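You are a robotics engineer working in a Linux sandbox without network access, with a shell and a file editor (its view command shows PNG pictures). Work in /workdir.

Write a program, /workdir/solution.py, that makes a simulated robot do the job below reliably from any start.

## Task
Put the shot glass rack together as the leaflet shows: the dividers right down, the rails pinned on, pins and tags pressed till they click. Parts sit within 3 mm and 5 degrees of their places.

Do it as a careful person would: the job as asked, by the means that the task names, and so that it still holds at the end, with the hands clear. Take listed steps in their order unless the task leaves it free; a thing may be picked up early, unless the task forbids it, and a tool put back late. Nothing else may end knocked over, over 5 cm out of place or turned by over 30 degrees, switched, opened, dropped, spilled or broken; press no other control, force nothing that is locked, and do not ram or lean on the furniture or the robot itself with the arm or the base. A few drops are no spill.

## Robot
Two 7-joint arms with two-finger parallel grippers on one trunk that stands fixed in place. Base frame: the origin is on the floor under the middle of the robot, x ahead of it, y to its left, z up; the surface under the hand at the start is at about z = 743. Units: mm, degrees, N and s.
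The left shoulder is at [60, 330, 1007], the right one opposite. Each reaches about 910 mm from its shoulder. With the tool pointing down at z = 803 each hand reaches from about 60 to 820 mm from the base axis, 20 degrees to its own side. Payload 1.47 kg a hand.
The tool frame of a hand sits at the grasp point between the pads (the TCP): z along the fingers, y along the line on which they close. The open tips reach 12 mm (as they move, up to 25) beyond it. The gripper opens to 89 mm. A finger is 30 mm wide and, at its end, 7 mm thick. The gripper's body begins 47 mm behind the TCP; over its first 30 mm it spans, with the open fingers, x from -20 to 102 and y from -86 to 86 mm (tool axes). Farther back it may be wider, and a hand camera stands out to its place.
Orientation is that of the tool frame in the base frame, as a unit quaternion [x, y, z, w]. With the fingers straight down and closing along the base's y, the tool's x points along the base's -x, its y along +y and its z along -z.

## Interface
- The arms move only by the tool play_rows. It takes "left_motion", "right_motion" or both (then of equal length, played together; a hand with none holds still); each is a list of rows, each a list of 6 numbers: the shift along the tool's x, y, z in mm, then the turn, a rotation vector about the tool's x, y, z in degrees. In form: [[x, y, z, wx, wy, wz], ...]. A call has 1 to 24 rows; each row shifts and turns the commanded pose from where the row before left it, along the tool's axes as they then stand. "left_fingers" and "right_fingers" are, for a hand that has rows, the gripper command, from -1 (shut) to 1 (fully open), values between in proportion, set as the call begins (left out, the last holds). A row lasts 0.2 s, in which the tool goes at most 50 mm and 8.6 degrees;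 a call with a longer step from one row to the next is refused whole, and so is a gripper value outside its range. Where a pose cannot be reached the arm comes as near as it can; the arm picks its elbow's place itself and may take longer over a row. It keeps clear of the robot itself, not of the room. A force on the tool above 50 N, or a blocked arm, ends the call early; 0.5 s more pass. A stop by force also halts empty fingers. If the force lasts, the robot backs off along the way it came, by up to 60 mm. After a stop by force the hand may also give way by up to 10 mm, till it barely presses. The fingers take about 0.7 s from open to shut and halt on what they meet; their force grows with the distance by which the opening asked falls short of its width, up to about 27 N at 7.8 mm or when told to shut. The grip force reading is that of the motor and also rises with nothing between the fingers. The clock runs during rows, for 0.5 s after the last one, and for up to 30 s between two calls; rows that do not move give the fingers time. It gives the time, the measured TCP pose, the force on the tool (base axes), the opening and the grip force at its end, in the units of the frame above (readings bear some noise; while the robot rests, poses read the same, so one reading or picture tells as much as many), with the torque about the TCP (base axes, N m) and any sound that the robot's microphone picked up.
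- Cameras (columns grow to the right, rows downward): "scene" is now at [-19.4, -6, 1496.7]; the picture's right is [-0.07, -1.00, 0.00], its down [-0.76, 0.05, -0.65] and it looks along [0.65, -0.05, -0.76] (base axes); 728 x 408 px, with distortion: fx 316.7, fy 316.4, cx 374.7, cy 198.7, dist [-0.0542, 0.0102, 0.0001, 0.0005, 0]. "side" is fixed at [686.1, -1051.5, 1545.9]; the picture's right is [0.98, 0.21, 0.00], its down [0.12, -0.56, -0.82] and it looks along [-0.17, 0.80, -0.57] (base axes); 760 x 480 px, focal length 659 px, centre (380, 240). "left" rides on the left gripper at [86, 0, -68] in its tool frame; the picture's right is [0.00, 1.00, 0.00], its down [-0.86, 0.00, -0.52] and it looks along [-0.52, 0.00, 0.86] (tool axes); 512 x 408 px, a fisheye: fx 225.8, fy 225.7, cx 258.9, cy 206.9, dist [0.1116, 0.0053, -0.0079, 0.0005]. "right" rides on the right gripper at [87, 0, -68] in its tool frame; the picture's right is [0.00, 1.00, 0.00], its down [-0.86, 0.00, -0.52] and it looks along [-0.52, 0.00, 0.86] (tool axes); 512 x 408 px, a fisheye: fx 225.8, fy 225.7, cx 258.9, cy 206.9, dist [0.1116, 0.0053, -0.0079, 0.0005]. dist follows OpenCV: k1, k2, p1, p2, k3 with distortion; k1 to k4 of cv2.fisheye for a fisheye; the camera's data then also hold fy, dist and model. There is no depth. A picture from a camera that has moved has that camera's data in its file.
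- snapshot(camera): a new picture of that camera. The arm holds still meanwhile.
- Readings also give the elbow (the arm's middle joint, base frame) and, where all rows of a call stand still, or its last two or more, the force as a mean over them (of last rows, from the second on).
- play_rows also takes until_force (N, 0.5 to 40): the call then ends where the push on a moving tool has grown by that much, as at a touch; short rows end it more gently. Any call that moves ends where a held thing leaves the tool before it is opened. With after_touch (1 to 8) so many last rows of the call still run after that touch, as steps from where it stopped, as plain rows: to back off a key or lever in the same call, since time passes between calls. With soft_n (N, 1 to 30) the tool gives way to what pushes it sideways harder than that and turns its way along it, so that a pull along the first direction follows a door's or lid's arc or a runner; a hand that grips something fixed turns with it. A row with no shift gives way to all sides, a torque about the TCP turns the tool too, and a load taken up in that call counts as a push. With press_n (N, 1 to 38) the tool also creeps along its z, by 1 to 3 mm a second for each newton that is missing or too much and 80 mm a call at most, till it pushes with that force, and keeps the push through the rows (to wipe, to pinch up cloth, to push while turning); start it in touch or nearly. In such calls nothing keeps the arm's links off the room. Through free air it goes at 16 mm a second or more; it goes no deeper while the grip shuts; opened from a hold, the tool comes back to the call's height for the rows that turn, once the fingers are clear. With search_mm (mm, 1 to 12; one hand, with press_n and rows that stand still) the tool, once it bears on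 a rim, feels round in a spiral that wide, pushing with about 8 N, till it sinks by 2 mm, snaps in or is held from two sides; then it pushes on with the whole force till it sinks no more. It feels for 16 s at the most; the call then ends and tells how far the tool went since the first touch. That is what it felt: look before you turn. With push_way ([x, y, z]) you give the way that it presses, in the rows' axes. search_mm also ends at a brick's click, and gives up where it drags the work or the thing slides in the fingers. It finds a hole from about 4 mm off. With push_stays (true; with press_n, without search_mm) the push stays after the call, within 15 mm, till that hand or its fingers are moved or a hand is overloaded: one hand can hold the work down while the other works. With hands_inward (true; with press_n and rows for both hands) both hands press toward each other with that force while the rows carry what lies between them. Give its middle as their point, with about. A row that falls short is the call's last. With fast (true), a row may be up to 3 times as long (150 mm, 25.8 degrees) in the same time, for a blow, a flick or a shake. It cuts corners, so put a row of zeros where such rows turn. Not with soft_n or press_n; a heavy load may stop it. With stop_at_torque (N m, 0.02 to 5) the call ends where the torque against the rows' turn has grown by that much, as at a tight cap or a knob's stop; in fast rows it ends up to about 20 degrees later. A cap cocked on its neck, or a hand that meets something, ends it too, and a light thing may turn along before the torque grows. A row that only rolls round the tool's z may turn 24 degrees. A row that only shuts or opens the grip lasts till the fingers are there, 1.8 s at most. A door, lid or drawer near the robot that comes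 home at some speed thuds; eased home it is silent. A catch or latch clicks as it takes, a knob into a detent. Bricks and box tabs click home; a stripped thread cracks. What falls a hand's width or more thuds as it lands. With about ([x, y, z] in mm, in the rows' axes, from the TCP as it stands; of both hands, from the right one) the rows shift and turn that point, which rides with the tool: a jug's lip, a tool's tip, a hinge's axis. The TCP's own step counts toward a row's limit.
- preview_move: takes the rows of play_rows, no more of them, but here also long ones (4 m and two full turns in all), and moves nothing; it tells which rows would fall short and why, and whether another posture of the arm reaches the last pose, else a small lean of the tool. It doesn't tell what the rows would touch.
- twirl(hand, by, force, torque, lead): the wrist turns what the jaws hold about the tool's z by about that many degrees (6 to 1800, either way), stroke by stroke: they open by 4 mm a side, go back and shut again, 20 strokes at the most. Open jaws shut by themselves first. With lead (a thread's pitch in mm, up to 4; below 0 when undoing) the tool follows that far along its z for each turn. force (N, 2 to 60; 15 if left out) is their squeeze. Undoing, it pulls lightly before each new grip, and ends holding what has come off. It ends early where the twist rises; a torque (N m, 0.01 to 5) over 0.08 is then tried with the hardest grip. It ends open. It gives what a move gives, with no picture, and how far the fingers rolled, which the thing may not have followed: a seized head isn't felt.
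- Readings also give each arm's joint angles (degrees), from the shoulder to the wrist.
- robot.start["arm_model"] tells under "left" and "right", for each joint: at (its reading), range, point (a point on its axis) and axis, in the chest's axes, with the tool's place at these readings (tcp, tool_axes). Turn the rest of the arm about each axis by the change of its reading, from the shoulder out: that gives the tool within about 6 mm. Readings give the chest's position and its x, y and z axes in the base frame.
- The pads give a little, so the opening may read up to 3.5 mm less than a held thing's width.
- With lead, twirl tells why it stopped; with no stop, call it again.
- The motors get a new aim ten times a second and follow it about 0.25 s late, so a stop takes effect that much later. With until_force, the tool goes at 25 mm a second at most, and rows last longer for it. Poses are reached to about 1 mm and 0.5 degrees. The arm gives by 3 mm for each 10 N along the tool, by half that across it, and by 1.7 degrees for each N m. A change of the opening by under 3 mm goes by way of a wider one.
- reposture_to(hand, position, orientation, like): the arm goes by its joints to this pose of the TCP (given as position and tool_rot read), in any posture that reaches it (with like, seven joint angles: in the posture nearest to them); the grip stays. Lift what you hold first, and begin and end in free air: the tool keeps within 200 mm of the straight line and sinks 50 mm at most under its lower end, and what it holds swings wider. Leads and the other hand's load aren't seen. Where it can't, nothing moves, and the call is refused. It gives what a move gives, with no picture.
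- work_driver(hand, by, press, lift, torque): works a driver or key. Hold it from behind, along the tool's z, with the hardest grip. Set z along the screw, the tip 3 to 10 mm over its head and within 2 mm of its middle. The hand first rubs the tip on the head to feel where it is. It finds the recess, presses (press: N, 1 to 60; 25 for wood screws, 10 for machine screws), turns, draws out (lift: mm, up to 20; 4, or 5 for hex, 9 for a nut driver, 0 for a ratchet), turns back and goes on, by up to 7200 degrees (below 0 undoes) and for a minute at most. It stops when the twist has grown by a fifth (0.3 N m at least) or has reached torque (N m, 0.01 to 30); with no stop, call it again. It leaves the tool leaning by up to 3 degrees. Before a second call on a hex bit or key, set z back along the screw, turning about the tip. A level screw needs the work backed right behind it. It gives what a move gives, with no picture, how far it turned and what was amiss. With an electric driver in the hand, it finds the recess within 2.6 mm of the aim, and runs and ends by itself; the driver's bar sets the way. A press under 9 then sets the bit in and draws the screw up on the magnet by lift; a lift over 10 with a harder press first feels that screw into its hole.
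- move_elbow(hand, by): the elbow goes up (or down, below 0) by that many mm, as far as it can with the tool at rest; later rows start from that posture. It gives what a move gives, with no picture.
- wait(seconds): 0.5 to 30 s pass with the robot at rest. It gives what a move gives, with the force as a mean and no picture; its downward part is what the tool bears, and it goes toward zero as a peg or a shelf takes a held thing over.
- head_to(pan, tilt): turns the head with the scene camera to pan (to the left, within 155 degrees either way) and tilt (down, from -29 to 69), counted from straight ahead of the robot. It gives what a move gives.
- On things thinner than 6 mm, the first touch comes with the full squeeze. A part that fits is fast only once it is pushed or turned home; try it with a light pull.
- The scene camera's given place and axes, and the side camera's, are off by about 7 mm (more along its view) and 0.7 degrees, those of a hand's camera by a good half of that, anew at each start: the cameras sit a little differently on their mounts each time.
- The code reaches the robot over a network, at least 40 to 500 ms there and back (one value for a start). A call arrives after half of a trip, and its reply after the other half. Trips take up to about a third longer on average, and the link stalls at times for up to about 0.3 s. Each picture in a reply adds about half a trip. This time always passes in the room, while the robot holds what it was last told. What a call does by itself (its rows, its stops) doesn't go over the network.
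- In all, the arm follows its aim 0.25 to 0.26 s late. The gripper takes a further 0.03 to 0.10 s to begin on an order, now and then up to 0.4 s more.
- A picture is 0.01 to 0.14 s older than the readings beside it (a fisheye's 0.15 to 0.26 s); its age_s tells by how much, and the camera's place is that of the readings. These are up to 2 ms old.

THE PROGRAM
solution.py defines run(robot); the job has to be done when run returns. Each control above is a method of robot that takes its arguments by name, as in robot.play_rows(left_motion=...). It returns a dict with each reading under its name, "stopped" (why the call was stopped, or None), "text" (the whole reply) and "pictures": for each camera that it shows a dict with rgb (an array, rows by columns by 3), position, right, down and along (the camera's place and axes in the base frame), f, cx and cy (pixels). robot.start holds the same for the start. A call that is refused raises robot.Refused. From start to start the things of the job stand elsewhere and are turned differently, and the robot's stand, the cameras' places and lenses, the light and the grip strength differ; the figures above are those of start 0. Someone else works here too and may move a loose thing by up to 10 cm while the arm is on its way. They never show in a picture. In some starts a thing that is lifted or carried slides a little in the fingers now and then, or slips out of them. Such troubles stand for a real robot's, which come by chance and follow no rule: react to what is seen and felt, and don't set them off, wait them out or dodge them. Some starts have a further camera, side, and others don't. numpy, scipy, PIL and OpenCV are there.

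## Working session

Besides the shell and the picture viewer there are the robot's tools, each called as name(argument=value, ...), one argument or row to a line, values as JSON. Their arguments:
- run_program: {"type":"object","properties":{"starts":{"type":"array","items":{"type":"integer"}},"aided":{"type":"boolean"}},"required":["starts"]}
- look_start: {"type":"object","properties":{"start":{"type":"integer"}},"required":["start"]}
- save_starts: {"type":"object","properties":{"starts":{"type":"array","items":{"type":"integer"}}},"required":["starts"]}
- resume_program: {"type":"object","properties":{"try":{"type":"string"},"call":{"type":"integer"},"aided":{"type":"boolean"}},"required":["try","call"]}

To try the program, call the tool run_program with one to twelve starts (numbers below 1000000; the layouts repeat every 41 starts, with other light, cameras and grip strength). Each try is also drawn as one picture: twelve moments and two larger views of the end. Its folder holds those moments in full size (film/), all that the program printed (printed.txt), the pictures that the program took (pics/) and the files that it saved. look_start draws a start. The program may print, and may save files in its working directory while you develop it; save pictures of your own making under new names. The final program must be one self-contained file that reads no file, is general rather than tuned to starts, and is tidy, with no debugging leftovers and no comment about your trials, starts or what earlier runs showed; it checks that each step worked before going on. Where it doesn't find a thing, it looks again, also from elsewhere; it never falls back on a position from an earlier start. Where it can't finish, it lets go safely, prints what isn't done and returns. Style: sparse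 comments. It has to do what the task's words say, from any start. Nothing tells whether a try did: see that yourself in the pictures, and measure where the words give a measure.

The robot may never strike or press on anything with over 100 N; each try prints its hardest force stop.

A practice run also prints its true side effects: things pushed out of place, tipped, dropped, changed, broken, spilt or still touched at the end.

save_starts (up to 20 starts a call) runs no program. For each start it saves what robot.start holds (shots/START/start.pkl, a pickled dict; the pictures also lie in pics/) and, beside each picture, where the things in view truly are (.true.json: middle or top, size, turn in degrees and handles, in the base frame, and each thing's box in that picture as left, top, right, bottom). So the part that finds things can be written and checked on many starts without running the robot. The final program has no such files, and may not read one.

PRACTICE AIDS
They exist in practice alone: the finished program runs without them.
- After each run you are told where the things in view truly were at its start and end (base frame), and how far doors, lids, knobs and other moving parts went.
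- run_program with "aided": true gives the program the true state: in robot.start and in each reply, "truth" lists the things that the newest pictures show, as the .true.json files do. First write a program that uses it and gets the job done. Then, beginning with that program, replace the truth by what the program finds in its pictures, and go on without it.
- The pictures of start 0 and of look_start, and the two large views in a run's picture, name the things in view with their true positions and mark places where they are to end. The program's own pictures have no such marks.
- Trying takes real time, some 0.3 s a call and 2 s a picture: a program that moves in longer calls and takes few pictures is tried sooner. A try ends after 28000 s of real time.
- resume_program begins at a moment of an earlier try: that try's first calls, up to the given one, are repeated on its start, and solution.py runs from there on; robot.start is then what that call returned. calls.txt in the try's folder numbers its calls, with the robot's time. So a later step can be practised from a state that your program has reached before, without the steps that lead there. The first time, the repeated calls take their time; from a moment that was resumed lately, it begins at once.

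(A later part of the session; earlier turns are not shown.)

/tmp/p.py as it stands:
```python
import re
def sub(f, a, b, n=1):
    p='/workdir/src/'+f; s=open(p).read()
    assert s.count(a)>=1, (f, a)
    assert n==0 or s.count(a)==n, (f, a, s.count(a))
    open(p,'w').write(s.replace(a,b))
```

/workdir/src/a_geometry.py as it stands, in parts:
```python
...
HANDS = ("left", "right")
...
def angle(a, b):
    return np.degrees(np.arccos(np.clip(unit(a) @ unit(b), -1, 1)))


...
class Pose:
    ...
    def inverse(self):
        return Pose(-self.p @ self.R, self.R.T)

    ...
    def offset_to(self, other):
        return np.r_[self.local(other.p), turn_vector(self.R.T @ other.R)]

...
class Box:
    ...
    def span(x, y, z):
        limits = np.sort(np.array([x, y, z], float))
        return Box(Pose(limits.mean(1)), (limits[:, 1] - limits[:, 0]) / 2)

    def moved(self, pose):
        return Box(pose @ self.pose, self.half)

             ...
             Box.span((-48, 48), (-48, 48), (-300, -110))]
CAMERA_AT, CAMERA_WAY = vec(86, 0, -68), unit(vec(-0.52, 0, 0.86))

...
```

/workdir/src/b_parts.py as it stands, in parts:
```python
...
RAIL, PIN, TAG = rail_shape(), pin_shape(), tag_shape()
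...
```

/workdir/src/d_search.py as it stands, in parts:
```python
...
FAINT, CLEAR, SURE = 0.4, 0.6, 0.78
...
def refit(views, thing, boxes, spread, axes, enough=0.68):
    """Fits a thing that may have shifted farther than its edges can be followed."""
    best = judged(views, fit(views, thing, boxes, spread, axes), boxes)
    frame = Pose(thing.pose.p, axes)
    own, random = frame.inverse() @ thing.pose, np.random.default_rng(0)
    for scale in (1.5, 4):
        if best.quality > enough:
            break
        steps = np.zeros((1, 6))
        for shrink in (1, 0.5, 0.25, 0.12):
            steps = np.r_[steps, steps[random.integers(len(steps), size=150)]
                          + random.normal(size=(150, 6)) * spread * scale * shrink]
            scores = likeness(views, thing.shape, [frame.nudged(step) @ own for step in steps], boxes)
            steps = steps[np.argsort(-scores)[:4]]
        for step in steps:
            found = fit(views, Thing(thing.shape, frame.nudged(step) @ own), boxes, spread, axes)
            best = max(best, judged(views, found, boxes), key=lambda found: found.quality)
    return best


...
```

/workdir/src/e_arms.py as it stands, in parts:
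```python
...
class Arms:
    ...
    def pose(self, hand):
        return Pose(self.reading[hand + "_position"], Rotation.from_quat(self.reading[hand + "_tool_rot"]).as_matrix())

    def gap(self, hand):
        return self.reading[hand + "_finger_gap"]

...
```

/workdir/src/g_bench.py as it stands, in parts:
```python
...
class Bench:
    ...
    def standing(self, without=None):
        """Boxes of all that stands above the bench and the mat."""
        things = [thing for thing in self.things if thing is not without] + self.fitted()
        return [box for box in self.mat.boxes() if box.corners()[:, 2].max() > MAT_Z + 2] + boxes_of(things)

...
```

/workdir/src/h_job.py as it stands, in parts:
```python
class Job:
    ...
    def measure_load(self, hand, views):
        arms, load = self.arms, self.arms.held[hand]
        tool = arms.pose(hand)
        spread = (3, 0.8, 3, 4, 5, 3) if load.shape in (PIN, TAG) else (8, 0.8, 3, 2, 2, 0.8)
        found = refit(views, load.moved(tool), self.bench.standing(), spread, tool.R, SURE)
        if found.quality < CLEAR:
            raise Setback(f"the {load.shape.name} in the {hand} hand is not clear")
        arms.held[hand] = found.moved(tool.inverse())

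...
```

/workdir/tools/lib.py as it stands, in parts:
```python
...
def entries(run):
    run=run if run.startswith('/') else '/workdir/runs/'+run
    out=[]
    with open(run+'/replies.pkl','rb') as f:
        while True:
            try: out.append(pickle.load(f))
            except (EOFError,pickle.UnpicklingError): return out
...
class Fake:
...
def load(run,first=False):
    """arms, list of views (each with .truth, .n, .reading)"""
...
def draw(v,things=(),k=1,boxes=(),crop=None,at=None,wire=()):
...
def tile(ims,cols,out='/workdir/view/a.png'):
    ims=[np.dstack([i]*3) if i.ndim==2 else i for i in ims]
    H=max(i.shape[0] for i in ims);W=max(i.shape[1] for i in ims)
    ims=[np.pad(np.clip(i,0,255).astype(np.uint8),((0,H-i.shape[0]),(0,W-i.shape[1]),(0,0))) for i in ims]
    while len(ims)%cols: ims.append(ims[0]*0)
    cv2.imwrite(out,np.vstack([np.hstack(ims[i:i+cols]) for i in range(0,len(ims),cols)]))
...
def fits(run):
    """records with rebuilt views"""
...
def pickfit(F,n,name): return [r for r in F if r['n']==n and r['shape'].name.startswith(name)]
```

```bash
cd /workdir
cp /tmp/p.py tools/p.py; grep -v "watch\|park" runs/010_start0/debug.txt | sed -n '/FILL 2/,$p' | sed 's/stopped in row.*//' | cut -c1-175 | head -150
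```

```text
[#169 p37 301s] FILL 2 short divider
[#169 p37 301s]  choose short divider [618.6 338.9 770.3] left FIT w 3 gap 19 aside 0 lean 0 yaw 180 cost 3.1
[#174 p38 310s]     recheck short divider q0.90 [618.7 339.  770.3] yaw -0.2 tilt 0.3 | err [-0. -0.  0.] y0 t0 moved [ 0.1  0.1  0.   0.2 -0.1 -0.2] 0s
[#177 p38 316s]     feel left True rest [-0.7 -0.  -1.8] F [0.0, 0.2, 0.4]
[#181 p38 322s]  picked True gap 2.7
[#188 p40 333s]     locate_rack rack q0.78 [338.2  85.4 739.6] yaw 89.7 tilt 0.0 | err [-1.  0. -0.] y-90 t0 moved [ 0.   0.2 -0.1  0.   0.1 -0.1] 0s
[#188 p40 333s]     measure_load short divider q0.89 [334.8  90.7 851.7] yaw -0.3 tilt 0.3 | err [-1. -0. -0.] y0 t0 moved [-0.6 -0.1  0.1 -0.3 -0.1  0.1] 0s
   . #192 left [341.5, 83.5, 853.8] F [-0.3, 0.9, 0.8] gap 2.7 
[#192 p40 340s]     feel left False rest [-2.1  1.6 -2.3] F [-0.3, 0.9, 0.8]
[#193 p40 342s] PRINT Trying again: the short divider did not go in.
[#193 p40 342s] FILL 2 short divider
[#199 p42 346s]     locate_rack rack q0.84 [338.5  84.2 739.7] yaw 89.7 tilt 0.0 | err [-0.  0. -0.] y-90 t0 moved [ 0.3 -1.3  0.1 -0.   0.  -0. ] 0s
[#199 p42 346s]     measure_load short divider q0.89 [339.4  85.3 850.5] yaw -0.4 tilt 0.4 | err [-1.  0.  1.] y0 t1 moved [ 0.2  0.1 -0.2  0.1  0.1  0.1] 0s
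[#201 p42 351s]     feel left True rest [ 1.1  1.6 -0.7] F [0.1, 1.1, -0.3]
[#202 p42 354s]     feel left True rest [-0.9 -1.9 -0.1] F [0.4, -0.5, -0.3]
   . #203 left [339.8, 83.5, 806.0] F [0.1, 0.8, 0.7] gap 2.8 
[#203 p42 357s]     feel left False rest [-0.2  0.5 -6.6] F [0.1, 0.8, 0.7]
[#207 p44 360s]     locate_rack rack q0.83 [339.2  83.7 739.8] yaw 89.7 tilt 0.1 | err [-1. -0. -0.] y-90 t0 moved [ 0.7 -0.5  0.1 -0.   0.   0. ] 0s
[#207 p44 360s]     misplacement short divider q0.77 [339.2  83.7 772.3] yaw 179.7 tilt 0.1 | err [ 0. -0.  0.] y0 t0 moved [ 0.   0.1  0.5 -0.  -0.  -0. ] 0s
[#207 p44 360s] FILL 3 short divider
[#207 p44 360s]  choose short divider [618.9 303.  770.4] left FIT w 3 gap 19 aside 0 lean 0 yaw 180 cost 3.1
[#210 p45 364s]     recheck short divider q0.91 [618.5 302.7 770.5] yaw -0.2 tilt 0.2 | err [-1. -0.  0.] y0 t0 moved [-0.4 -0.3  0.  -0.1 -0.  -0.1] 0s
[#214 p45 371s]     feel left True rest [1.4 0.6 0.4] F [0.5, 0.0, 0.0]
[#218 p45 378s]  picked True gap 2.9
[#228 p47 396s]     locate_rack rack q0.85 [339.2  83.8 739.7] yaw 89.7 tilt 0.1 | err [-1. -0. -0.] y-90 t0 moved [-0.   0.1 -0.1  0.   0.  -0. ] 0s
[#228 p47 396s]     measure_load short divider q0.85 [338.9  26.5 852.5] yaw -0.5 tilt 0.5 | err [-1.  0. -0.] y0 t0 moved [-0.6  0.1  0.2 -0.4 -0.2  0.1] 0s
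[#234 p47 406s]     feel left True rest [1.1 0.2 0.7] F [1.3, -0.9, -0.4]
[#235 p47 409s]     feel left True rest [-0.3 -0.3  0. ] F [1.0, 0.2, 0.8]
   . #236 left [338.5, 24.0, 804.1] F [-0.8, 0.5, 2.5] gap 2.9 
[#236 p47 412s]     feel left False rest [-0.4 -0.3 -6.8] F [-0.8, 0.5, 2.5]
[#240 p49 415s]     locate_rack rack q0.85 [339.6  83.8 739.5] yaw 89.8 tilt 0.1 | err [-0. -0. -0.] y-90 t0 moved [ 0.4 -0.  -0.1 -0.   0.   0.1] 0s
[#240 p49 415s]     misplacement short divider q0.82 [339.5  24.  772.3] yaw 179.7 tilt 0.1 | err [-1. -0.  0.] y0 t0 moved [ 0.  -0.1  0.7  0.   0.1 -0. ] 0s
[#240 p49 415s] FILL 4 short divider
[#240 p49 415s]  choose short divider [618.9 267.  770.5] left FIT w 3 gap 19 aside 0 lean 0 yaw 180 cost 3.1
[#243 p50 419s]     recheck short divider q0.91 [619.2 266.7 770.5] yaw -0.1 tilt 0.8 | err [ 0. -0.  0.] y0 t0 moved [ 0.3 -0.3  0.  -0.6  0.  -0.1] 0s
[#247 p50 427s]     feel left True rest [ 0.5  0.2 -1.1] F [-0.1, 0.0, 0.2]
[#251 p50 433s]  picked True gap 2.7
[#255 p52 436s]     locate_rack rack q0.82 [339.4  83.6 739.7] yaw 89.8 tilt 0.1 | err [-1. -0. -0.] y-90 t0 moved [-0.2 -0.2  0.2  0.   0.  -0. ] 0s
[#255 p52 436s]     measure_load short divider q0.89 [339.2 142.7 850.2] yaw -0.2 tilt 0.5 | err [-1. -0.  0.] y0 t1 moved [-1.   0.4  0.5 -0.4 -0.1  0.1] 0s
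[#258 p52 442s]     feel left True rest [ 0.8  0.  -0.3] F [-0.5, -0.1, -0.7]
[#259 p52 446s]     feel left True rest [-0.2 -1.2  1. ] F [0.2, -0.8, 0.0]
   . #260 left [340.9, 143.4, 805.4] F [0.1, 0.0, 0.4] gap 2.7 
[#260 p52 448s]     feel left False rest [-0.7  0.4 -6.2] F [0.1, 0.0, 0.4]
[#264 p54 451s]     locate_rack rack q0.82 [340.1  83.6 739.8] yaw 89.8 tilt 0.1 | err [ 0. -0. -0.] y-90 t0 moved [ 0.7  0.   0.   0.   0.  -0. ] 0s
[#264 p54 451s]     misplacement short divider q0.76 [340.4 143.5 772.1] yaw 179.7 tilt 0.2 | err [-1. -1.  0.] y0 t0 moved [ 0.   0.1  0.4 -0.  -0.  -0. ] 0s
[#264 p54 451s] FILL 5 rail
[#264 p54 451s]  choose rail [ 622.4 -176.2  749. ] right FIT w 19 gap 35 aside 0 lean 0 yaw -173 cost 3.3
[#267 p55 456s]     recheck rail q0.98 [ 621.5 -176.5  748.9] yaw 7.2 tilt 0.2 | err [-1. -1. -0.] y7 t0 moved [-0.9 -0.4 -0.1  0.  -0.3 -0.1] 0s
[#270 p55 462s]     feel right True rest [ 0.7 -0.1 -1. ] F [0.4, -0.6, -0.5]
[#274 p55 468s]  picked True gap 19.1
[#282 p57 480s]     locate_rack rack q0.89 [339.7  83.4 739.8] yaw 89.9 tilt 0.1 | err [-0. -1. -0.] y-90 t0 moved [-0.4 -0.2  0.   0.  -0.1  0.1] 0s
[#282 p57 480s]     measure_load rail q0.93 [423.5  84.  829.9] yaw 89.8 tilt 0.1 | err [-1. -3. -1.] y90 t0 moved [-1.1 -0.6  1.  -0.3  0.   0. ] 0s
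   . #284 right [427.1, 82.7, 830.0] F [-0.8, 0.3, 0.6] gap 18.5 
[#284 p57 484s]     feel right False rest [-1.6  0.8 -3.1] F [-0.8, 0.3, 0.6]
[#288 p59 487s]     locate_rack rack q0.92 [339.9  83.6 739.8] yaw 89.8 tilt 0.1 | err [-0. -0. -0.] y-90 t0 moved [ 0.2  0.2 -0.   0.  -0.  -0. ] 0s
[#288 p59 487s]     misplacement rail q0.98 [426.4  84.5 805.5] yaw 89.8 tilt 0.2 | err [-1. -1. -0.] y90 t0 moved [ 1.2 -1.4 -0.2  0.1  0.1 -0. ] 0s
[#288 p59 487s] FILL 6 rail
[#288 p59 487s]  choose rail [ 620.9 -120.1  749.4] right FIT w 19 gap 35 aside 0 lean 0 yaw 179 cost 3.4
[#291 p60 491s]     recheck rail q0.97 [ 620.1 -120.1  749.2] yaw 178.5 tilt 0.3 | err [-1. -0.  0.] y-1 t0 moved [-0.8 -0.  -0.2  0.  -0.3 -0.6] 0s
[#294 p60 497s]     feel right True rest [-0.9  0.  -0. ] F [-0.2, 0.3, 0.5]
[#298 p60 503s]  picked True gap 19.1
[#304 p62 513s]     locate_rack rack q0.84 [340.2  83.8 740.1] yaw 89.8 tilt 0.1 | err [ 0. -0.  0.] y-90 t0 moved [ 0.2  0.2  0.3  0.  -0.  -0. ] 0s
[#304 p62 513s]     measure_load rail q0.86 [253.1  84.4 827.1] yaw -90.2 tilt 0.2 | err [-1. -1.  0.] y90 t0 moved [ 0.5 -0.5 -0.1  0.   0.3  0. ] 0s
   . #308 right [253.5, 84.6, 829.4] F [-0.2, -0.6, 0.8] gap 18.7 
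[#308 p62 519s]     feel right False rest [ 2.2 -0.2 -4. ] F [-0.2, -0.6, 0.8]
[#312 p64 523s]     locate_rack rack q0.85 [340.1  83.7 740.1] yaw 89.9 tilt 0.1 | err [ 0. -0.  0.] y-90 t0 moved [-0.1 -0.   0.   0.  -0.   0. ] 0s
[#312 p64 523s]     misplacement rail q0.87 [252.8  84.3 806.6] yaw 89.8 tilt 0.2 | err [-0. -1.  1.] y90 t0 moved [ 0.4  2.3  0.4  0.1 -0.1 -0.1] 0s
[#312 p64 523s] PRINT Trying again: the rail does not sit right.
[#312 p64 523s] FILL 6 rail
[#312 p64 523s]  choose rail [252.8  84.3 806.6] left FIT w 19 gap 35 aside 0 lean 0 yaw -90 cost 2.4
[#317 p65 532s]     recheck rail q0.96 [253.3  84.3 806.4] yaw 89.8 tilt 0.1 | err [ 0. -1.  0.] y90 t0 moved [ 0.5  0.  -0.2 -0.1  0.   0. ] 0s
[#321 p65 540s]     feel left True rest [ 0.2 -1.2  1.3] F [0.2, 0.4, 0.4]
[#325 p65 546s]  picked True gap 19.0
[#332 p67 558s]     locate_rack rack q0.85 [340.1  83.7 740.1] yaw 89.8 tilt 0.1 | err [ 0. -0.  0.] y-90 t0 moved [-0.   0.  -0.1 -0.  -0.  -0. ] 0s
[#332 p67 558s]     measure_load rail q0.85 [253.9  83.3 829.5] yaw -89.8 tilt 0.3 | err [-0. -1.  0.] y-90 t0 moved [ 0.7  0.2  0.5  0.  -0.2 -0. ] 0s
   . #334 left [256.4, 84.5, 828.6] F [-1.3, 0.1, 0.0] gap 18.8 
[#334 p67 562s]     feel left False rest [-1.1 -0.9 -4. ] F [-1.3, 0.1, 0.0]
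[#338 p69 565s]     locate_rack rack q0.84 [340.   83.6 740. ] yaw 89.8 tilt 0.1 | err [ 0. -0.  0.] y-90 t0 moved [-0.  -0.2 -0.  -0.   0.   0. ] 0s
[#338 p69 565s]     misplacement rail q0.88 [256.1  84.8 806.6] yaw 89.7 tilt 0.2 | err [ 0. -0.  1.] y-90 t0 moved [ 1.  -1.   0.6  0.2  0.  -0.1] 0s
[#338 p69 565s] FILL 7 pin
[#338 p69 565s]  choose pin [ 439.7 -264.4  749.8] right PASS w 8 gap 24 aside 0 lean 0 yaw 78 cost 6.1
[#341 p70 571s]     recheck pin q0.91 [ 439.8 -263.8  749.7] yaw 168.0 tilt 91.5 | err [-1.  0.  1.] y168 t90 moved [ 0.1  0.6 -0.1 -0.   0.   0.1] 0s
[#344 p70 577s]     feel right True rest [0.1 0.1 0.3] F [0.3, -0.7, 0.5]
[#348 p70 583s]  picked True gap 8.0
[#348 p70 583s]  pass_on right
[#354 p72 590s]     measure_load pin q0.72 [530.5   7.7 872. ] yaw 107.1 tilt 52.6 | err [0. 4. 7.] y179 t43 moved [ -7.4  -0.9  -1.3 -11.2   3.1  17.7] 3s
[#357 p72 598s]     feel left True rest [-0.8 -1.  -1.3] F [0.4, 0.1, 0.2]
[#361 p72 605s] PRINT Trying again: the hand-over missed.
[#361 p72 605s] FILL 7 pin
[#361 p72 605s]  pass_on right
[#367 p74 609s]     measure_load pin q0.82 [528.6   0.9 862.1] yaw 118.0 tilt 50.5 | err [-1.  4.  5.] y-167 t44 moved [ 0.7  0.7  1.6 -8.8 -2.7 14.3] 3s
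[#370 p74 618s]     feel left True rest [-0.2  0.2  0.5] F [0.1, 0.1, 0.9]
[#374 p74 624s] PRINT Trying again: the hand-over missed.
[#374 p74 624s]  lay_aside right
   . preview right hand would fall short: row 16 (row 16: joint 7 at its end (1 is at the shoulder); short by 2.0 mm and 6.0 degrees; another posture of the arm reaches the la
[#378 p74 632s]     feel right True rest [ 0.9 -1.9 -0.8] F [-0.4, -0.9, -0.4]
   . #379 right [585.1, -28.4, 771.7] F [-0.1, 0.3, -0.7] gap 8.0 
[#379 p74 634s]     feel right False rest [ -0.7  -1.9 -12.4] F [-0.1, 0.3, -0.7]
[#392 p77 654s]   search pin 1 1s
[#392 p77 654s]       pin q0.96 [587.2 -15.2 752.9] yaw 167.8 tilt 90.2 | err [-1. -0.  1.] y168 t90
[#392 p77 654s] FILL 7 pin
[#392 p77 654s]  choose pin [587.2 -15.2 752.9] right PASS w 8 gap 24 aside 0 lean 0 yaw -102 cost 7.1
[#395 p78 661s]     recheck pin q0.97 [587.4 -15.3 752.8] yaw 167.6 tilt 90.2 | err [-1. -0.  1.] y168 t90 moved [ 0.2 -0.1 -0.1 -0.   0.  -0.2] 0s
[#398 p78 667s]     feel right True rest [ 1.   0.7 -0.6] F [-0.6, -0.2, -0.2]
[#402 p78 673s]  picked True gap 8.2
[#402 p78 673s]  pass_on right
[#409 p80 683s]     measure_load pin q0.86 [529.6  -1.1 865.8] yaw 90.3 tilt 43.8 | err [-0. -1.  1.] y-177 t41 moved [-0.  -0.2 -0.2  0.1  1.5 -1. ] 0s
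[#412 p80 689s]     feel left True rest [ 1.8 -0.2 -0.5] F [0.6, 0.2, 0.1]
[#428 p82 723s]     locate_rack rack q0.82 [339.8  84.1 740. ] yaw 89.9 tilt 0.1 | err [-0.  0. -0.] y-90 t0 moved [-0.2  0.5 -0.1 -0.   0.   0. ] 0s
[#428 p82 723s]     measure_load pin q0.82 [426.4 -34.5 855. ] yaw -90.0 tilt 2.0 | err [-1. -0.  0.] y5 t2 moved [ 1.5  0.7  0.5  0.3 -2.1  0.1] 2s
[#428 p82 723s]     misplacement rail q0.79 [426.6  85.5 805.7] yaw 89.8 tilt 0.3 | err [-0.  0. -0.] y90 t0 moved [ 1.7 -1.7 -0.2  0.2 -0.  -0.1] 0s
[#431 p82 730s]     feel left True rest [-1.5  0.3 -1.6] F [0.1, -0.2, 1.0]
   . #433 left [424.4, -28.4, 849.5] F [0.9, 0.2, 0.5] gap 17.9 
[#433 p82 734s]     feel left False rest [ 1.  -0.  -3.7] F [0.9, 0.2, 0.5]
   . #434 left [424.2, -30.2, 839.9] F [-0.3, -1.3, 1.0] gap 17.9 
[#434 p82 739s]     feel left False rest [ 1.2  1.8 -8.5] F [-0.3, -1.3, 1.0]
[#438 p84 742s]     locate_rack rack q0.82 [339.   84.  739.9] yaw 89.7 tilt 0.1 | err [-1. -0. -0.] y-90 t0 moved [-0.8 -0.1 -0.  -0.   0.  -0.2] 0s
[#438 p84 742s]     misplacement pin q0.83 [423.6 -31.6 805.1] yaw 89.7 tilt 0.1 | err [-0. -1. -1.] y6 t1 moved [-0.1 -0.1 -0.2  0.  -0.   0. ] 0s
[#438 p84 742s] FILL 8 pin
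[#438 p84 742s]  choose pin [ 519.2 -342.6  747.9] right PASS w 8 gap 24 aside 0 lean 15 yaw 175 cost 8.6
[#443 p85 754s]     recheck pin q0.86 [ 520.7 -343.5  747.8] yaw -92.5 tilt 72.8 | err [ 1. -1.  1.] y-89 t77 moved [ 1.4 -0.9 -0.2  0.  -0.1  2.3] 0s
[#446 p85 760s]     feel right True rest [1.2 0.7 1. ] F [0.6, 1.4, -1.2]
[#460 p88 781s]   search pin 2 3s
[#460 p88 781s]       pin q0.93 [ 636.  -344.7  747.9] yaw -131.0 tilt 76.0 | err [-1.  0.  1.] y-131 t77
[#460 p88 781s]       pin q0.92 [ 518.8 -350.5  747.9] yaw -80.3 tilt 77.9 | err [-0. -0.  1.] y-94 t77
[#460 p88 781s] PRINT Trying again: the grasp missed the pin.
[#460 p88 781s] FILL 8 pin
[#460 p88 781s]  choose pin [ 518.8 -350.5  747.9] right PASS w 8 gap 24 aside 0 lean 0 yaw -171 cost 7.8
[#464 p89 792s]     recheck pin q0.92 [ 518.7 -350.4  747.8] yaw -80.3 tilt 77.9 | err [-0. -0.  1.] y-94 t77 moved [-0.1  0.  -0.1 -0.  -0.   0.1] 0s
   . #469 right [529.8, -349.1, 768.2] F [0.2, -0.2, 0.5] gap 23.5 
[#469 p89 800s]     feel right False rest [ 0.7  0.5 -2. ] F [0.2, -0.2, 0.5]
[#473 p89 806s]  picked True gap 7.8
[#473 p89 806s]  pass_on right
[#480 p91 818s]     measure_load pin q0.62 [529.5  13.4 880.5] yaw 121.2 tilt 88.6 | err [ 0. 12. 15.] y140 t38 moved [-17.7  -0.3  -2.9  -2.6  49.7  -6.8] 3s
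[#483 p91 827s]     feel left True rest [ 0.5  0.6 -0.7] F [0.1, -0.5, -0.2]
[#488 p91 834s] PRINT Trying again: the hand-over missed.
[#488 p91 834s] FILL 8 pin
[#488 p91 834s]  pass_on right
[#494 p93 842s]     measure_load pin q0.70 [527.9  -6.8 859.2] yaw 110.0 tilt 57.3 | err [ 2. -2. 12.] y131 t16 moved [ 7.5  0.2 -4.  -0.  -7.7 12.5] 3s
[#496 p93 851s]     feel left True rest [-1.2 -1.4  0.8] F [0.0, 0.4, 0.0]
[#502 p93 859s] PRINT Trying again: the hand-over missed.
[#502 p93 859s]  lay_aside right
[#505 p93 866s]     feel right True rest [-0.1  0.3 -1.3] F [0.4, 0.9, 0.4]
   . #506 right [580.2, -38.0, 771.0] F [0.4, -0.7, 0.4] gap 7.8 
[#506 p93 869s]     feel right False rest [ -0.3   0.9 -12.7] F [0.4, -0.7, 0.4]
[#520 p96 892s]   search pin 1 1s
[#520 p96 892s]       pin q0.96 [569.2 -38.6 750.9] yaw -81.7 tilt 76.9 | err [-1. -1.  1.] y-93 t77
[#520 p96 892s] FILL 8 pin
[#520 p96 892s]  choose pin [569.2 -38.6 750.9] right PASS w 8 gap 24 aside 0 lean 0 yaw -172 cost 8.5
[#524 p97 903s]     recheck pin q0.98 [569.  -38.4 750.9] yaw -82.2 tilt 76.9 | err [-1. -0.  1.] y-93 t77 moved [-0.2  0.1 -0.  -0.  -0.  -0.5] 0s
```

```bash
cd /workdir && cat > /tmp/t2.py <<'E'
exec(open('/workdir/tools/lib.py').read())
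F=fits('010_start0'); ims=[]
for n in (354,367,409,480):
    r=pickfit(F,n,'pin')[0]
    for v in r['views']:
        ims.append(draw(v,[r['thing']],k=3,crop=200,at=r['thing'].pose.p))
        ims.append(draw(v,r['result'],k=3,crop=200,at=r['thing'].pose.p,wire=v.grippers[:16]))
tile(ims,4)
E
python3 /tmp/t2.py
```

```text
(no output)
```

View /workdir/view/a.png

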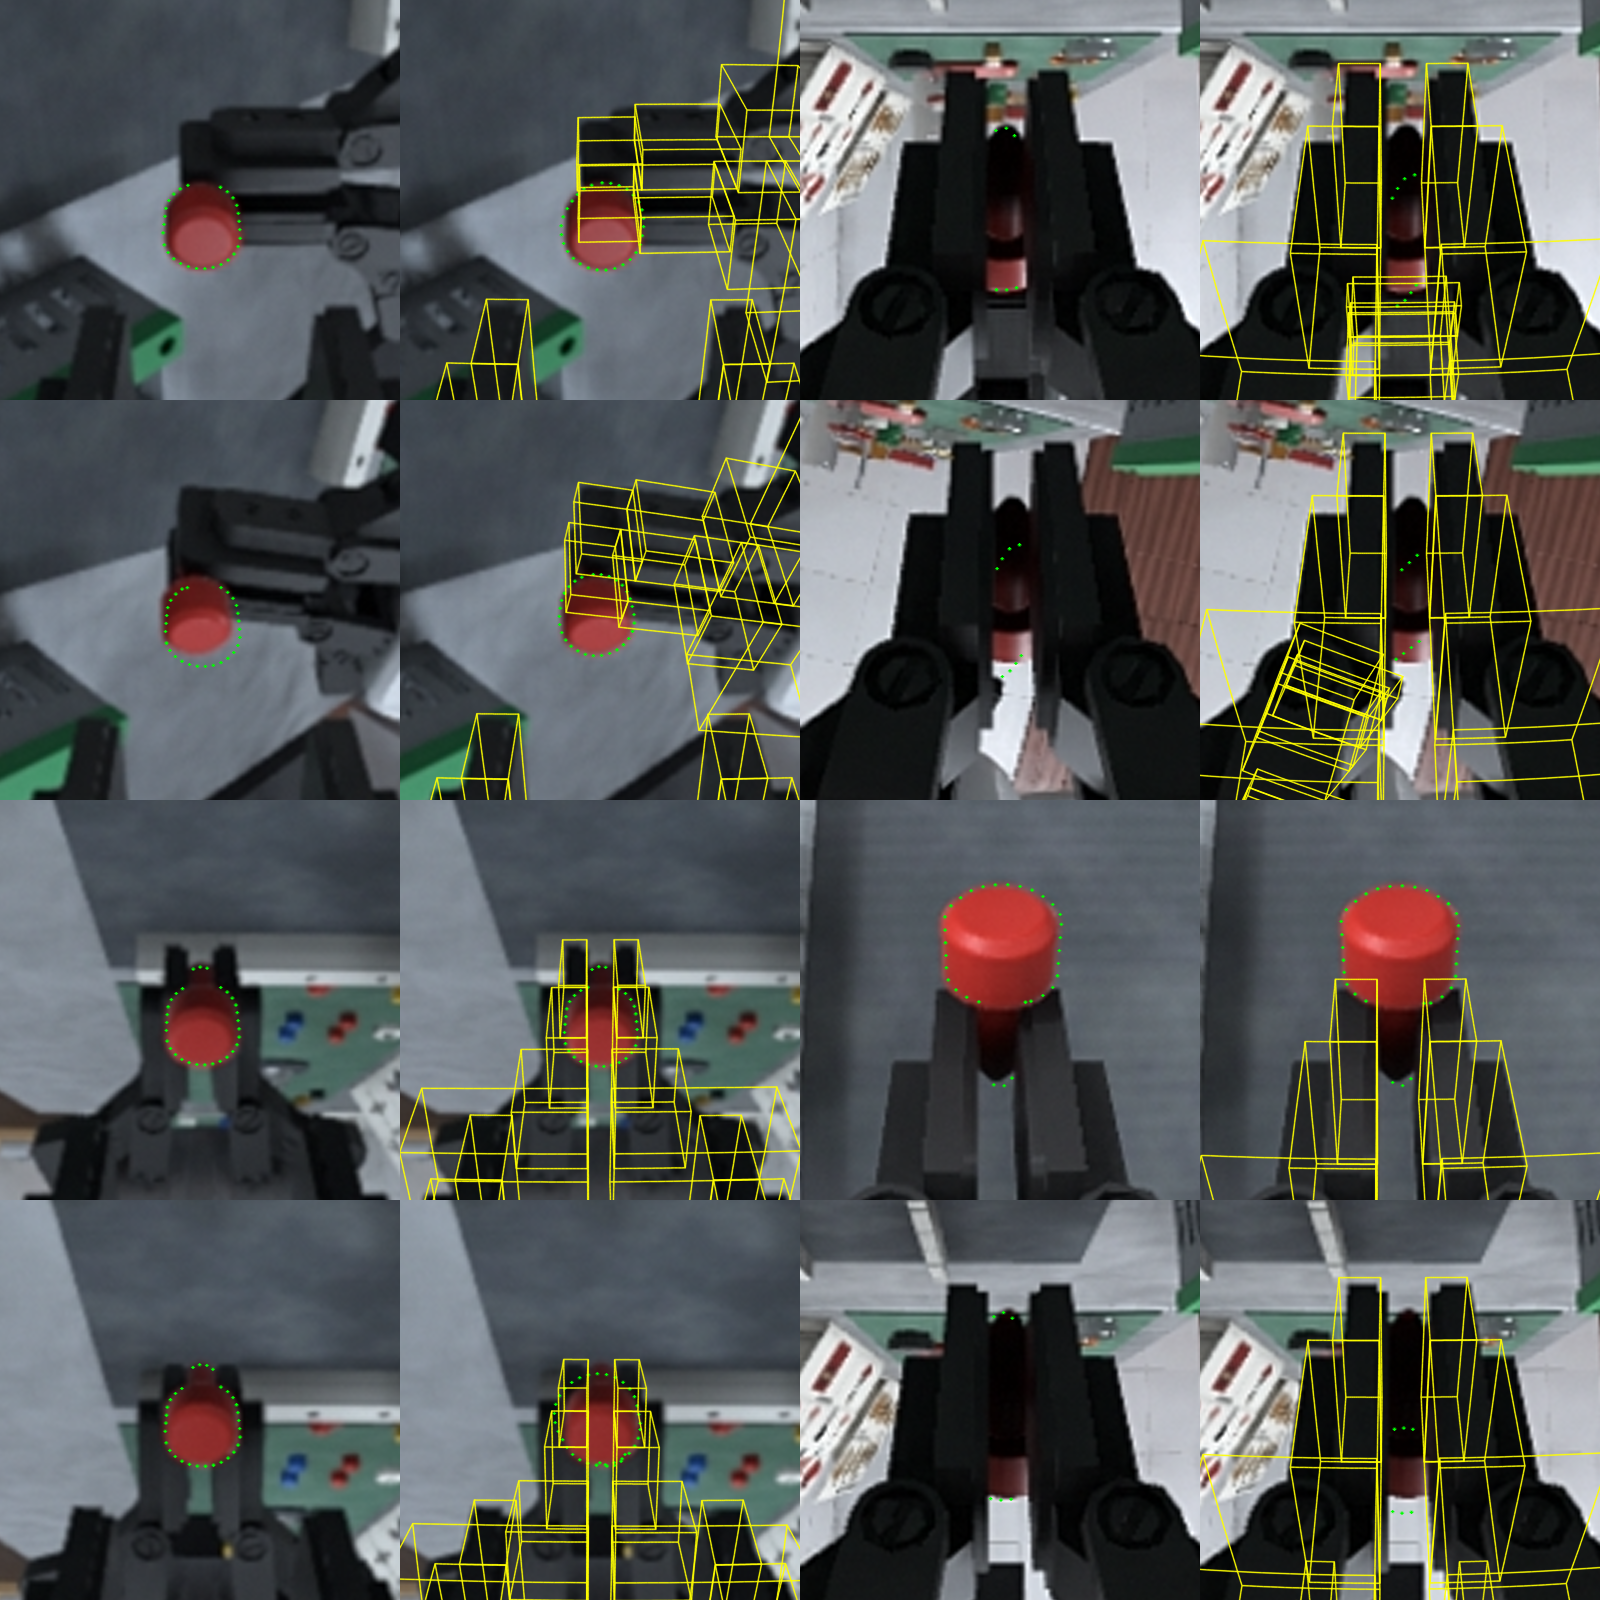

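```bash
cd /workdir && cat > /tmp/e1.py <<'E'
exec(open('/tmp/p.py').read())
sub('d_search.py', '''    own, random = frame.inverse() @ thing.pose, np.random.default_rng(0)
''', '''    own, random = frame.inverse() @ thing.pose, np.random.default_rng(0)

    def worth(found):
        return found.quality - 0.025 * np.linalg.norm(frame.offset_to(found.pose @ own.inverse()) / spread)

''')
sub('d_search.py', "key=lambda found: found.quality)\n    return best", "key=worth)\n    return best")
sub('h_job.py', '''        spread = (3, 0.8, 3, 4, 5, 3) if load.shape in (PIN, TAG) else (8, 0.8, 3, 2, 2, 0.8)
        found = refit(views, load.moved(tool), self.bench.standing(), spread, tool.R, SURE)
''', '''        spread, hiding = (8, 0.8, 3, 2, 2, 0.8), self.bench.standing()
        if load.shape in (PIN, TAG):
            spread = (3, 0.6, 3, 2.5, 5, 1)
            hiding += [JAW_SHADOW.moved(tool)] * (arms.gap(hand) < 12)
        found = refit(views, load.moved(tool), hiding, spread, tool.R, SURE)
''')
sub('a_geometry.py', "CAMERA_AT, CAMERA_WAY =", "JAW_SHADOW = Box.span((-15, 15), (-7, 7), (-15, 25))\nCAMERA_AT, CAMERA_WAY =")
E
python3 /tmp/e1.py; cat > tools/t_load.py <<'E'
exec(open('/workdir/tools/lib.py').read())
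def readings(run):
    out={}; n=0; E=entries(run); last=E[0][2]
    for name,args,d in E[1:]:
        n+='refused' not in d
        if 'left_position' in d: last=d
        out[n]=last
    return out
NAME={'pin':'push pin','tag':'rack tag'}
ims=[]
for run in sys.argv[1].split(','):
    R=readings(run)
    for r in fits(run):
        if r['kind']=='refit' and r['shape'] in (PIN,TAG) and r['spread'][0]==3:
            A=Arms(Fake(R[r['n']])); h=min(HANDS,key=lambda h:np.abs(A.pose(h).R-r['axes']).sum()); tool=A.pose(h)
            t0=time.time(); f=refit(r['views'],r['thing'],r['boxes']+[JAW_SHADOW.moved(tool)]*(A.gap(h)<12),(3,.6,3,2.5,5,1),tool.R,SURE)
            T=[t for v in r['views'] for t in v.truth or [] if t['name']==NAME[r['shape'].name]]
            t=min(T,key=lambda t:np.linalg.norm(r['thing'].pose.p-t['centre']))
            e=lambda th:'%s t%3.0f'%(np.round(th.pose.p-t['centre']),angle(th.pose.R[:,2],Z)-t['tilt'])
            print(run[-2:],r['n'],r['shape'].name,h[0],'g%.0f'%A.gap(h),'prior',e(r['thing']),'| old q%.2f'%r['result'][0].quality,e(r['result'][0]),'| new q%.2f'%f.quality,e(f),'%.0fs'%(time.time()-t0))
            if str(r['n']) in sys.argv[2:]: ims+=[draw(v,[x],k=3,crop=200,at=f.pose.p) for v in r['views'] for x in (r['thing'],f)]
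if ims: tile(ims,4)
E
python3 tools/t_load.py 010_start0,010_start3,010_start12
```

```text
t0 354 pin r g8 prior [-0. -1.  1.] t  3 | old q0.72 [0. 4. 7.] t 10 | new q0.96 [-1. -0.  1.] t  2 0s
t0 367 pin r g8 prior [-1.  3.  7.] t  4 | old q0.82 [-1.  4.  5.] t  6 | new q0.83 [-0.  3.  4.] t  5 0s
t0 409 pin r g8 prior [-0. -1.  1.] t  4 | old q0.86 [-0. -1.  1.] t  3 | new q0.98 [-1. -1.  1.] t  4 0s
t0 428 pin l g18 prior [0. 1. 1.] t -2 | old q0.82 [-1. -0.  0.] t -0 | new q0.81 [-0. -1.  0.] t  1 1s
t0 480 pin r g8 prior [0. 0. 1.] t  1 | old q0.62 [ 0. 12. 15.] t 51 | new q0.99 [0. 0. 1.] t  1 0s
t0 494 pin r g8 prior [ 3.  5. 17.] t 48 | old q0.70 [ 2. -2. 12.] t 41 | new q0.84 [ 2. -7. 10.] t 55 2s
t0 536 pin r g8 prior [-0.  0.  1.] t  0 | old q0.48 [-2.  3. 14.] t -9 | new q0.98 [-0. -0.  1.] t -0 0s
t0 542 pin r g8 prior [0. 0. 1.] t  0 | old q0.65 [3. 7. 8.] t-19 | new q0.99 [-0. -0.  1.] t  0 0s
t0 601 pin r g8 prior [ 0. -0. -2.] t-15 | old q0.51 [-1.  7. 11.] t-31 | new q0.92 [ 0.  1. -2.] t-14 0s
t0 607 pin r g8 prior [ 0. -0. -2.] t-15 | old q0.57 [2. 2. 4.] t-16 | new q0.98 [ 0.  1. -2.] t-14 0s
t0 641 pin r g8 prior [-0. -1.  1.] t  2 | old q0.54 [-0. -1.  1.] t  1 | new q0.99 [-0. -1.  1.] t  2 0s
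t3 316 pin r g18 prior [ 0. -1. -1.] t  0 | old q0.91 [-1. -2. -2.] t  0 | new q0.91 [-0. -2. -2.] t  0 0s
t3 342 pin r g8 prior [ 0. -0.  1.] t  4 | old q0.64 [ 1.  4. 11.] t 22 | new q0.94 [ 0. -1.  1.] t  3 0s
t3 356 pin r g8 prior [-4.  2. 10.] t 12 | old q0.69 [-4.  1. 10.] t 38 | new q0.72 [-3.  1.  7.] t 22 2s
t3 396 pin r g8 prior [ 0. -0.  1.] t  1 | old q0.51 [ 0.  4. 12.] t-14 | new q0.99 [-0. -1.  0.] t  1 0s
t3 402 pin r g8 prior [-0. -0.  1.] t  0 | old q0.50 [ 0.  5. 12.] t-14 | new q0.97 [-0. -0.  0.] t -0 0s
t3 436 pin r g8 prior [-0. -0.  0.] t  2 | old q0.74 [-2. -0.  3.] t 11 | new q0.94 [-0. -1.  1.] t  1 0s
t3 450 pin l g18 prior [-0.  3.  3.] t-17 | old q0.82 [-1.  2.  0.] t-14 | new q0.80 [-1.  2.  0.] t-14 0s
t3 458 pin l g18 prior [-1.  2.  0.] t-15 | old q0.86 [-1.  1.  0.] t-12 | new q0.86 [-1.  1.  0.] t-12 0s
t3 516 pin l g8 prior [0. 1. 0.] t -0 | old q0.97 [-0. -1.  1.] t  0 | new q0.98 [ 0. -1.  0.] t -1 0s
12 305 pin r g18 prior [-1. -1. -1.] t -5 | old q0.91 [-1. -2. -1.] t -2 | new q0.86 [-1. -1. -1.] t -3 0s
12 330 pin r g18 prior [ 1. -1.  1.] t -5 | old q0.75 [-1.  4.  6.] t  6 | new q0.70 [-0.  6.  8.] t  7 2s
12 336 pin r g18 prior [-1.  3.  6.] t-10 | old q0.82 [-0.  0.  2.] t -4 | new q0.82 [-0.  1.  2.] t -6 1s
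12 363 pin r g8 prior [-1. -2.  0.] t  6 | old q0.82 [-1. -2.  1.] t  4 | new q0.92 [-1. -2.  1.] t  5 0s
12 379 pin l g18 prior [-0.  2. -0.] t -2 | old q0.65 [-2. -0. -1.] t  5 | new q0.63 [-0.  1. -1.] t -3 2s
12 384 pin l g18 prior [-2. -0. -1.] t -5 | old q0.63 [-2. -1.  1.] t -1 | new q0.58 [-2. -0. -0.] t -3 2s
12 410 pin r g8 prior [ 1. -1.  1.] t  2 | old q0.59 [ 0.  4. 12.] t-12 | new q0.90 [-0. -1.  1.] t  2 0s
12 416 pin r g8 prior [-0. -0.  1.] t  2 | old q0.64 [-0.  5. 11.] t-17 | new q0.97 [-1. -1.  1.] t  1 0s
12 458 pin l g8 prior [-0.  1.  0.] t  3 | old q0.59 [-0. -7. 13.] t-11 | new q0.98 [-1. -0. -1.] t  3 0s
12 464 pin l g8 prior [-0.  1.  1.] t  3 | old q0.57 [ 0. -7. 14.] t-11 | new q0.94 [-1. -0. -0.] t  3 0s
12 495 pin l g8 prior [0. 0. 0.] t -0 | old q0.59 [ 0. -7. 12.] t-13 | new q0.96 [-0. -1. -1.] t  0 0s
12 501 pin l g8 prior [-1.  1. -0.] t -0 | old q0.60 [-1. -7. 12.] t-15 | new q0.97 [-1. -1. -1.] t  0 0s
12 532 pin l g8 prior [0. 0. 1.] t  4 | old q0.57 [ 2. -2.  6.] t 10 | new q0.96 [-0. -0.  0.] t  4 0s
12 538 pin l g8 prior [ 0. -0.  1.] t  5 | old q0.69 [ 3. -1.  3.] t 13 | new q0.93 [-0. -1.  0.] t  5 0s
12 573 pin l g8 prior [-0.  0. -0.] t -0 | old q0.93 [-0. -2. -0.] t -1 | new q0.96 [-0. -2. -0.] t -0 0s
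12 585 pin r g18 prior [ 0. -1.  3.] t -0 | old q0.72 [1. 1. 2.] t  4 | new q0.73 [-0.  2.  3.] t  6 2s
12 590 pin r g18 prior [1. 1. 1.] t -6 | old q0.79 [-0.  1.  2.] t -4 | new q0.80 [-0.  1.  2.] t -5 2s
12 620 tag r g10 prior [-0.  0.  0.] t -1 | old q0.54 [1. 0. 2.] t  2 | new q0.00 [ 0. -0.  1.] t -1 4s
12 626 tag r g10 prior [-0.  0.  0.] t -1 | old q0.51 [-1. -0.  1.] t  1 | new q0.00 [ 0. -0.  1.] t -1 3s
12 662 tag l g10 prior [ 0. -1. -0.] t  0 | old q0.57 [-0. -1. -0.] t  2 | new q0.37 [ 3. -1.  0.] t  1 4s
12 668 tag l g10 prior [ 0. -0. -0.] t -1 | old q0.61 [ 0. -1. -0.] t  0 | new q0.00 [ 0. -1.  0.] t -0 3s
12 702 tag l g10 prior [-1.  1. -0.] t  0 | old q0.64 [-1.  0. -1.] t  1 | new q0.00 [-1. -0. -0.] t  0 4s
12 711 tag l g10 prior [-1. -0. -0.] t -2 | old q0.71 [-1.  0. -1.] t  1 | new q0.00 [-1. -0. -0.] t -2 3s
12 745 tag l g10 prior [ 0.  0. -0.] t -1 | old q0.58 [ 1.  1. -1.] t  8 | new q0.00 [-1. -1.  0.] t -0 3s
12 751 tag l g10 prior [ 0. -0. -0.] t -1 | old q0.52 [ 1. -1. -0.] t  3 | new q0.37 [ 4. -1.  1.] t  1 3s
12 784 tag l g10 prior [ 1. -1. -0.] t -0 | old q0.74 [-0.  2.  2.] t-16 | new q0.72 [ 0. -1.  0.] t -1 4s
12 798 tag r g10 prior [2. 1. 1.] t-163 | old q0.61 [ 0. -0.  1.] t-147 | new q0.31 [-1. -1. -3.] t-137 4s
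12 801 tag r g10 prior [ 1. -1.  1.] t-177 | old q0.75 [ 0. -0.  3.] t-173 | new q0.90 [-0. -1.  1.] t-176 0s
```

```bash
cd /workdir && python3 tools/t_load.py 010_start12 330 379 585 620 702 >/dev/null;  grep -v "park" runs/010_start12/debug.txt | sed -n '/FILL 11/,$p' | sed 's/stopped in row.*//' | cut -c1-175 | head -60
```

```text
[#599 p119 1216s] FILL 11 tag
[#599 p119 1216s]  choose tag [ 723.2 -156.   759.8] right FIT w 10 gap 26 aside 0 lean 1 yaw 178 cost 3.8
   . preview right hand would fall short: row 2 (row 2: the arm would meet the other arm; short by 26.0 mm and 0.0 degrees; another posture of the arm reaches the last pose)
[#605 p120 1227s]     recheck tag q0.94 [ 723.5 -155.8  759.9] yaw -179.9 tilt 1.6 | err [-0. -1.  1.] y-90 t0 moved [ 0.3  0.2  0.   0.2 -0.   1.9] 0s
[#609 p120 1236s]     feel right True rest [ 0.9  1.7 -0.2] F [0.5, -0.3, 0.2]
[#613 p120 1243s]  picked True gap 10.2
[#620 p122 1255s]   watch {'left': (array([380., -19., 994.]), -100), 'right': (array([ 360., -125.,  863.]), -179)}
[#620 p122 1255s]     locate_rack rack q0.84 [361.4  -3.1 739.6] yaw 90.4 tilt 0.1 | err [ 0. -1. -0.] y91 t0 moved [ 0.8 -0.5 -0.4 -0.1  0.  -0.1] 0s
[#620 p122 1255s]     measure_load tag q0.54 [ 362.6 -124.5  838.1] yaw 176.6 tilt 2.7 | err [1. 0. 2.] y-89 t1 moved [ 0.7 -0.3 -1.6  0.2 -2.7  4. ] 3s
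[#620 p122 1255s] PRINT Trying again: the tag in the right hand is not clear.
[#620 p122 1255s] FILL 11 tag
[#626 p124 1263s]   watch {'left': (array([381., -17., 994.]), -100), 'right': (array([ 360., -125.,  863.]), -179)}
[#626 p124 1263s]     locate_rack rack q0.85 [361.   -2.9 739.5] yaw 90.4 tilt 0.1 | err [-0. -1. -1.] y91 t0 moved [-0.4  0.2 -0.2 -0.   0.  -0. ] 0s
[#626 p124 1263s]     measure_load tag q0.51 [ 360.9 -125.   837.1] yaw 178.5 tilt 1.6 | err [-1. -0.  1.] y-89 t1 moved [-0.9  0.1 -0.7  0.2 -1.6  2.1] 3s
[#626 p124 1263s] PRINT Trying again: the tag in the right hand is not clear.
[#626 p124 1263s]  lay_aside right
[#630 p124 1278s]     feel right True rest [-0.4 -1.  -0.4] F [0.6, -0.9, -0.2]
   . #631 right [560.1, 90.4, 782.1] F [0.3, -0.6, 0.7] gap 10.2 
[#631 p124 1281s]     feel right False rest [ -1.3  -0.8 -13.5] F [0.3, -0.6, 0.7]
[#646 p127 1313s]   search tag 1 1s
[#646 p127 1313s]       tag q0.94 [560.1  89.5 755.5] yaw -2.7 tilt 0.9 | err [-1. -0.  1.] y-92 t0
[#646 p127 1313s] FILL 11 tag
[#646 p127 1313s]  choose tag [560.1  89.5 755.5] left FIT w 10 gap 26 aside 0 lean 0 yaw 177 cost 3.1
[#649 p128 1321s]     recheck tag q0.89 [560.9  89.1 755.5] yaw -2.2 tilt 0.9 | err [-0. -1.  1.] y-92 t0 moved [ 0.8 -0.5  0.  -0.   0.   0.5] 0s
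[#651 p128 1327s]     feel left True rest [-0.3 -0.3 -1.5] F [0.3, -0.5, 0.2]
[#655 p128 1334s]  picked True gap 10.2
[#662 p130 1346s]   watch {'left': (array([ 362., -124.,  863.]), -180), 'right': (array([ 344., -230.,  993.]), 80)}
[#662 p130 1346s]     locate_rack rack q0.82 [361.2  -2.8 739.5] yaw 90.5 tilt 0.1 | err [ 0. -1. -0.] y91 t0 moved [0.2 0.  0.1 0.  0.  0.1] 0s
[#662 p130 1346s]     measure_load tag q0.57 [ 360.9 -124.6  835.7] yaw -2.2 tilt 1.9 | err [-0. -1. -0.] y-90 t0 moved [-0.3  0.1 -0.1 -1.   1.3  2.4] 4s
[#662 p130 1346s] PRINT Trying again: the tag in the left hand is not clear.
[#662 p130 1346s] FILL 11 tag
[#668 p132 1356s]   watch {'left': (array([ 363., -124.,  863.]), -179), 'right': (array([ 344., -230.,  993.]), 80)}
[#668 p132 1356s]     locate_rack rack q0.84 [361.4  -3.  739.6] yaw 90.5 tilt 0.1 | err [ 0. -1. -0.] y91 t0 moved [ 0.2 -0.2  0.1  0.   0.  -0. ] 0s
[#668 p132 1356s]     measure_load tag q0.61 [ 362.4 -124.6  835.8] yaw -2.4 tilt 1.2 | err [ 0. -1. -0.] y-89 t1 moved [-0.   0.2 -0.2 -1.1  0.6  3.1] 3s
   . #670 left [363.8, -125.6, 838.0] F [-0.6, 1.7, 1.6] gap 10.2 
[#670 p132 1364s]     feel left False rest [-0.5  0.2 -7.5] F [-0.6, 1.7, 1.6]
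[#671 p132 1366s] PRINT Trying again: the tag did not go in.
[#671 p132 1366s]  lay_aside left
[#674 p132 1374s]     feel left True rest [ 1.   0.3 -0.2] F [-0.6, -0.1, 0.0]
   . #675 left [559.0, 150.2, 783.1] F [0.4, 0.1, 0.7] gap 10.2 
[#675 p132 1376s]     feel left False rest [  1.3  -0.9 -13.7] F [0.4, 0.1, 0.7]
[#687 p135 1397s]   search tag 1 1s
[#687 p135 1397s]       tag q0.94 [558.2 149.7 755.4] yaw -3.6 tilt 0.3 | err [-1. -0.  0.] y-93 t0
[#687 p135 1397s] FILL 11 tag
[#687 p135 1397s]  choose tag [558.2 149.7 755.4] left FIT w 10 gap 26 aside 0 lean 0 yaw 176 cost 3.0
[#690 p136 1405s]     recheck tag q0.92 [558.3 149.3 755.4] yaw -3.3 tilt 0.3 | err [-1. -1.  0.] y-93 t0 moved [ 0.1 -0.4  0.  -0.   0.   0.4] 0s
[#692 p136 1410s]     feel left True rest [ 0.7 -0.6  1. ] F [0.3, 1.1, -0.9]
[#696 p136 1417s]  picked True gap 10.0
[#702 p138 1424s]   watch {'left': (array([ 363., -126.,  860.]), -180), 'right': (array([ 344., -230.,  993.]), 80)}
[#702 p138 1424s]     locate_rack rack q0.83 [361.3  -3.1 739.6] yaw 90.5 tilt 0.1 | err [ 0. -1. -0.] y91 t0 moved [-0.1 -0.1  0.   0.   0.   0.1] 0s
[#702 p138 1424s]     measure_load tag q0.64 [ 363.3 -126.8  834.3] yaw -2.0 tilt 1.5 | err [-1.  0. -1.] y-89 t0 moved [-0.1  0.4  0.5  0.2  1.2  2.5] 3s
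   . #704 left [362.6, -124.5, 834.6] F [0.6, 1.1, 0.1] gap 10.0 
[#704 p138 1432s]     feel left False rest [-0.3 -0.2 -5.9] F [0.6, 1.1, 0.1]
[#705 p138 1434s] PRINT Trying again: the tag did not go in.
[#705 p138 1434s] FILL 11 tag
[#711 p140 1439s]   watch {'left': (array([ 362., -125.,  861.]), -177), 'right': (array([ 344., -230.,  993.]), 80)}
[#711 p140 1439s]     locate_rack rack q0.83 [361.2  -3.2 739.7] yaw 90.5 tilt 0.1 | err [ 0. -1. -0.] y91 t0 moved [-0.1 -0.1  0.1  0.   0.  -0. ] 0s
[#711 p140 1439s]     measure_load tag q0.71 [ 362.1 -125.   835.4] yaw -0.2 tilt 2.8 | err [-1.  0. -1.] y-87 t2 moved [-0.2 -0.3  0.3 -2.8  0.3  1.1] 4s
   . #713 left [363.2, -126.5, 834.4] F [-0.3, 0.4, 0.3] gap 10.0 
[#713 p140 1448s]     feel left False rest [-0.5  0.1 -5.5] F [-0.3, 0.4, 0.3]
```

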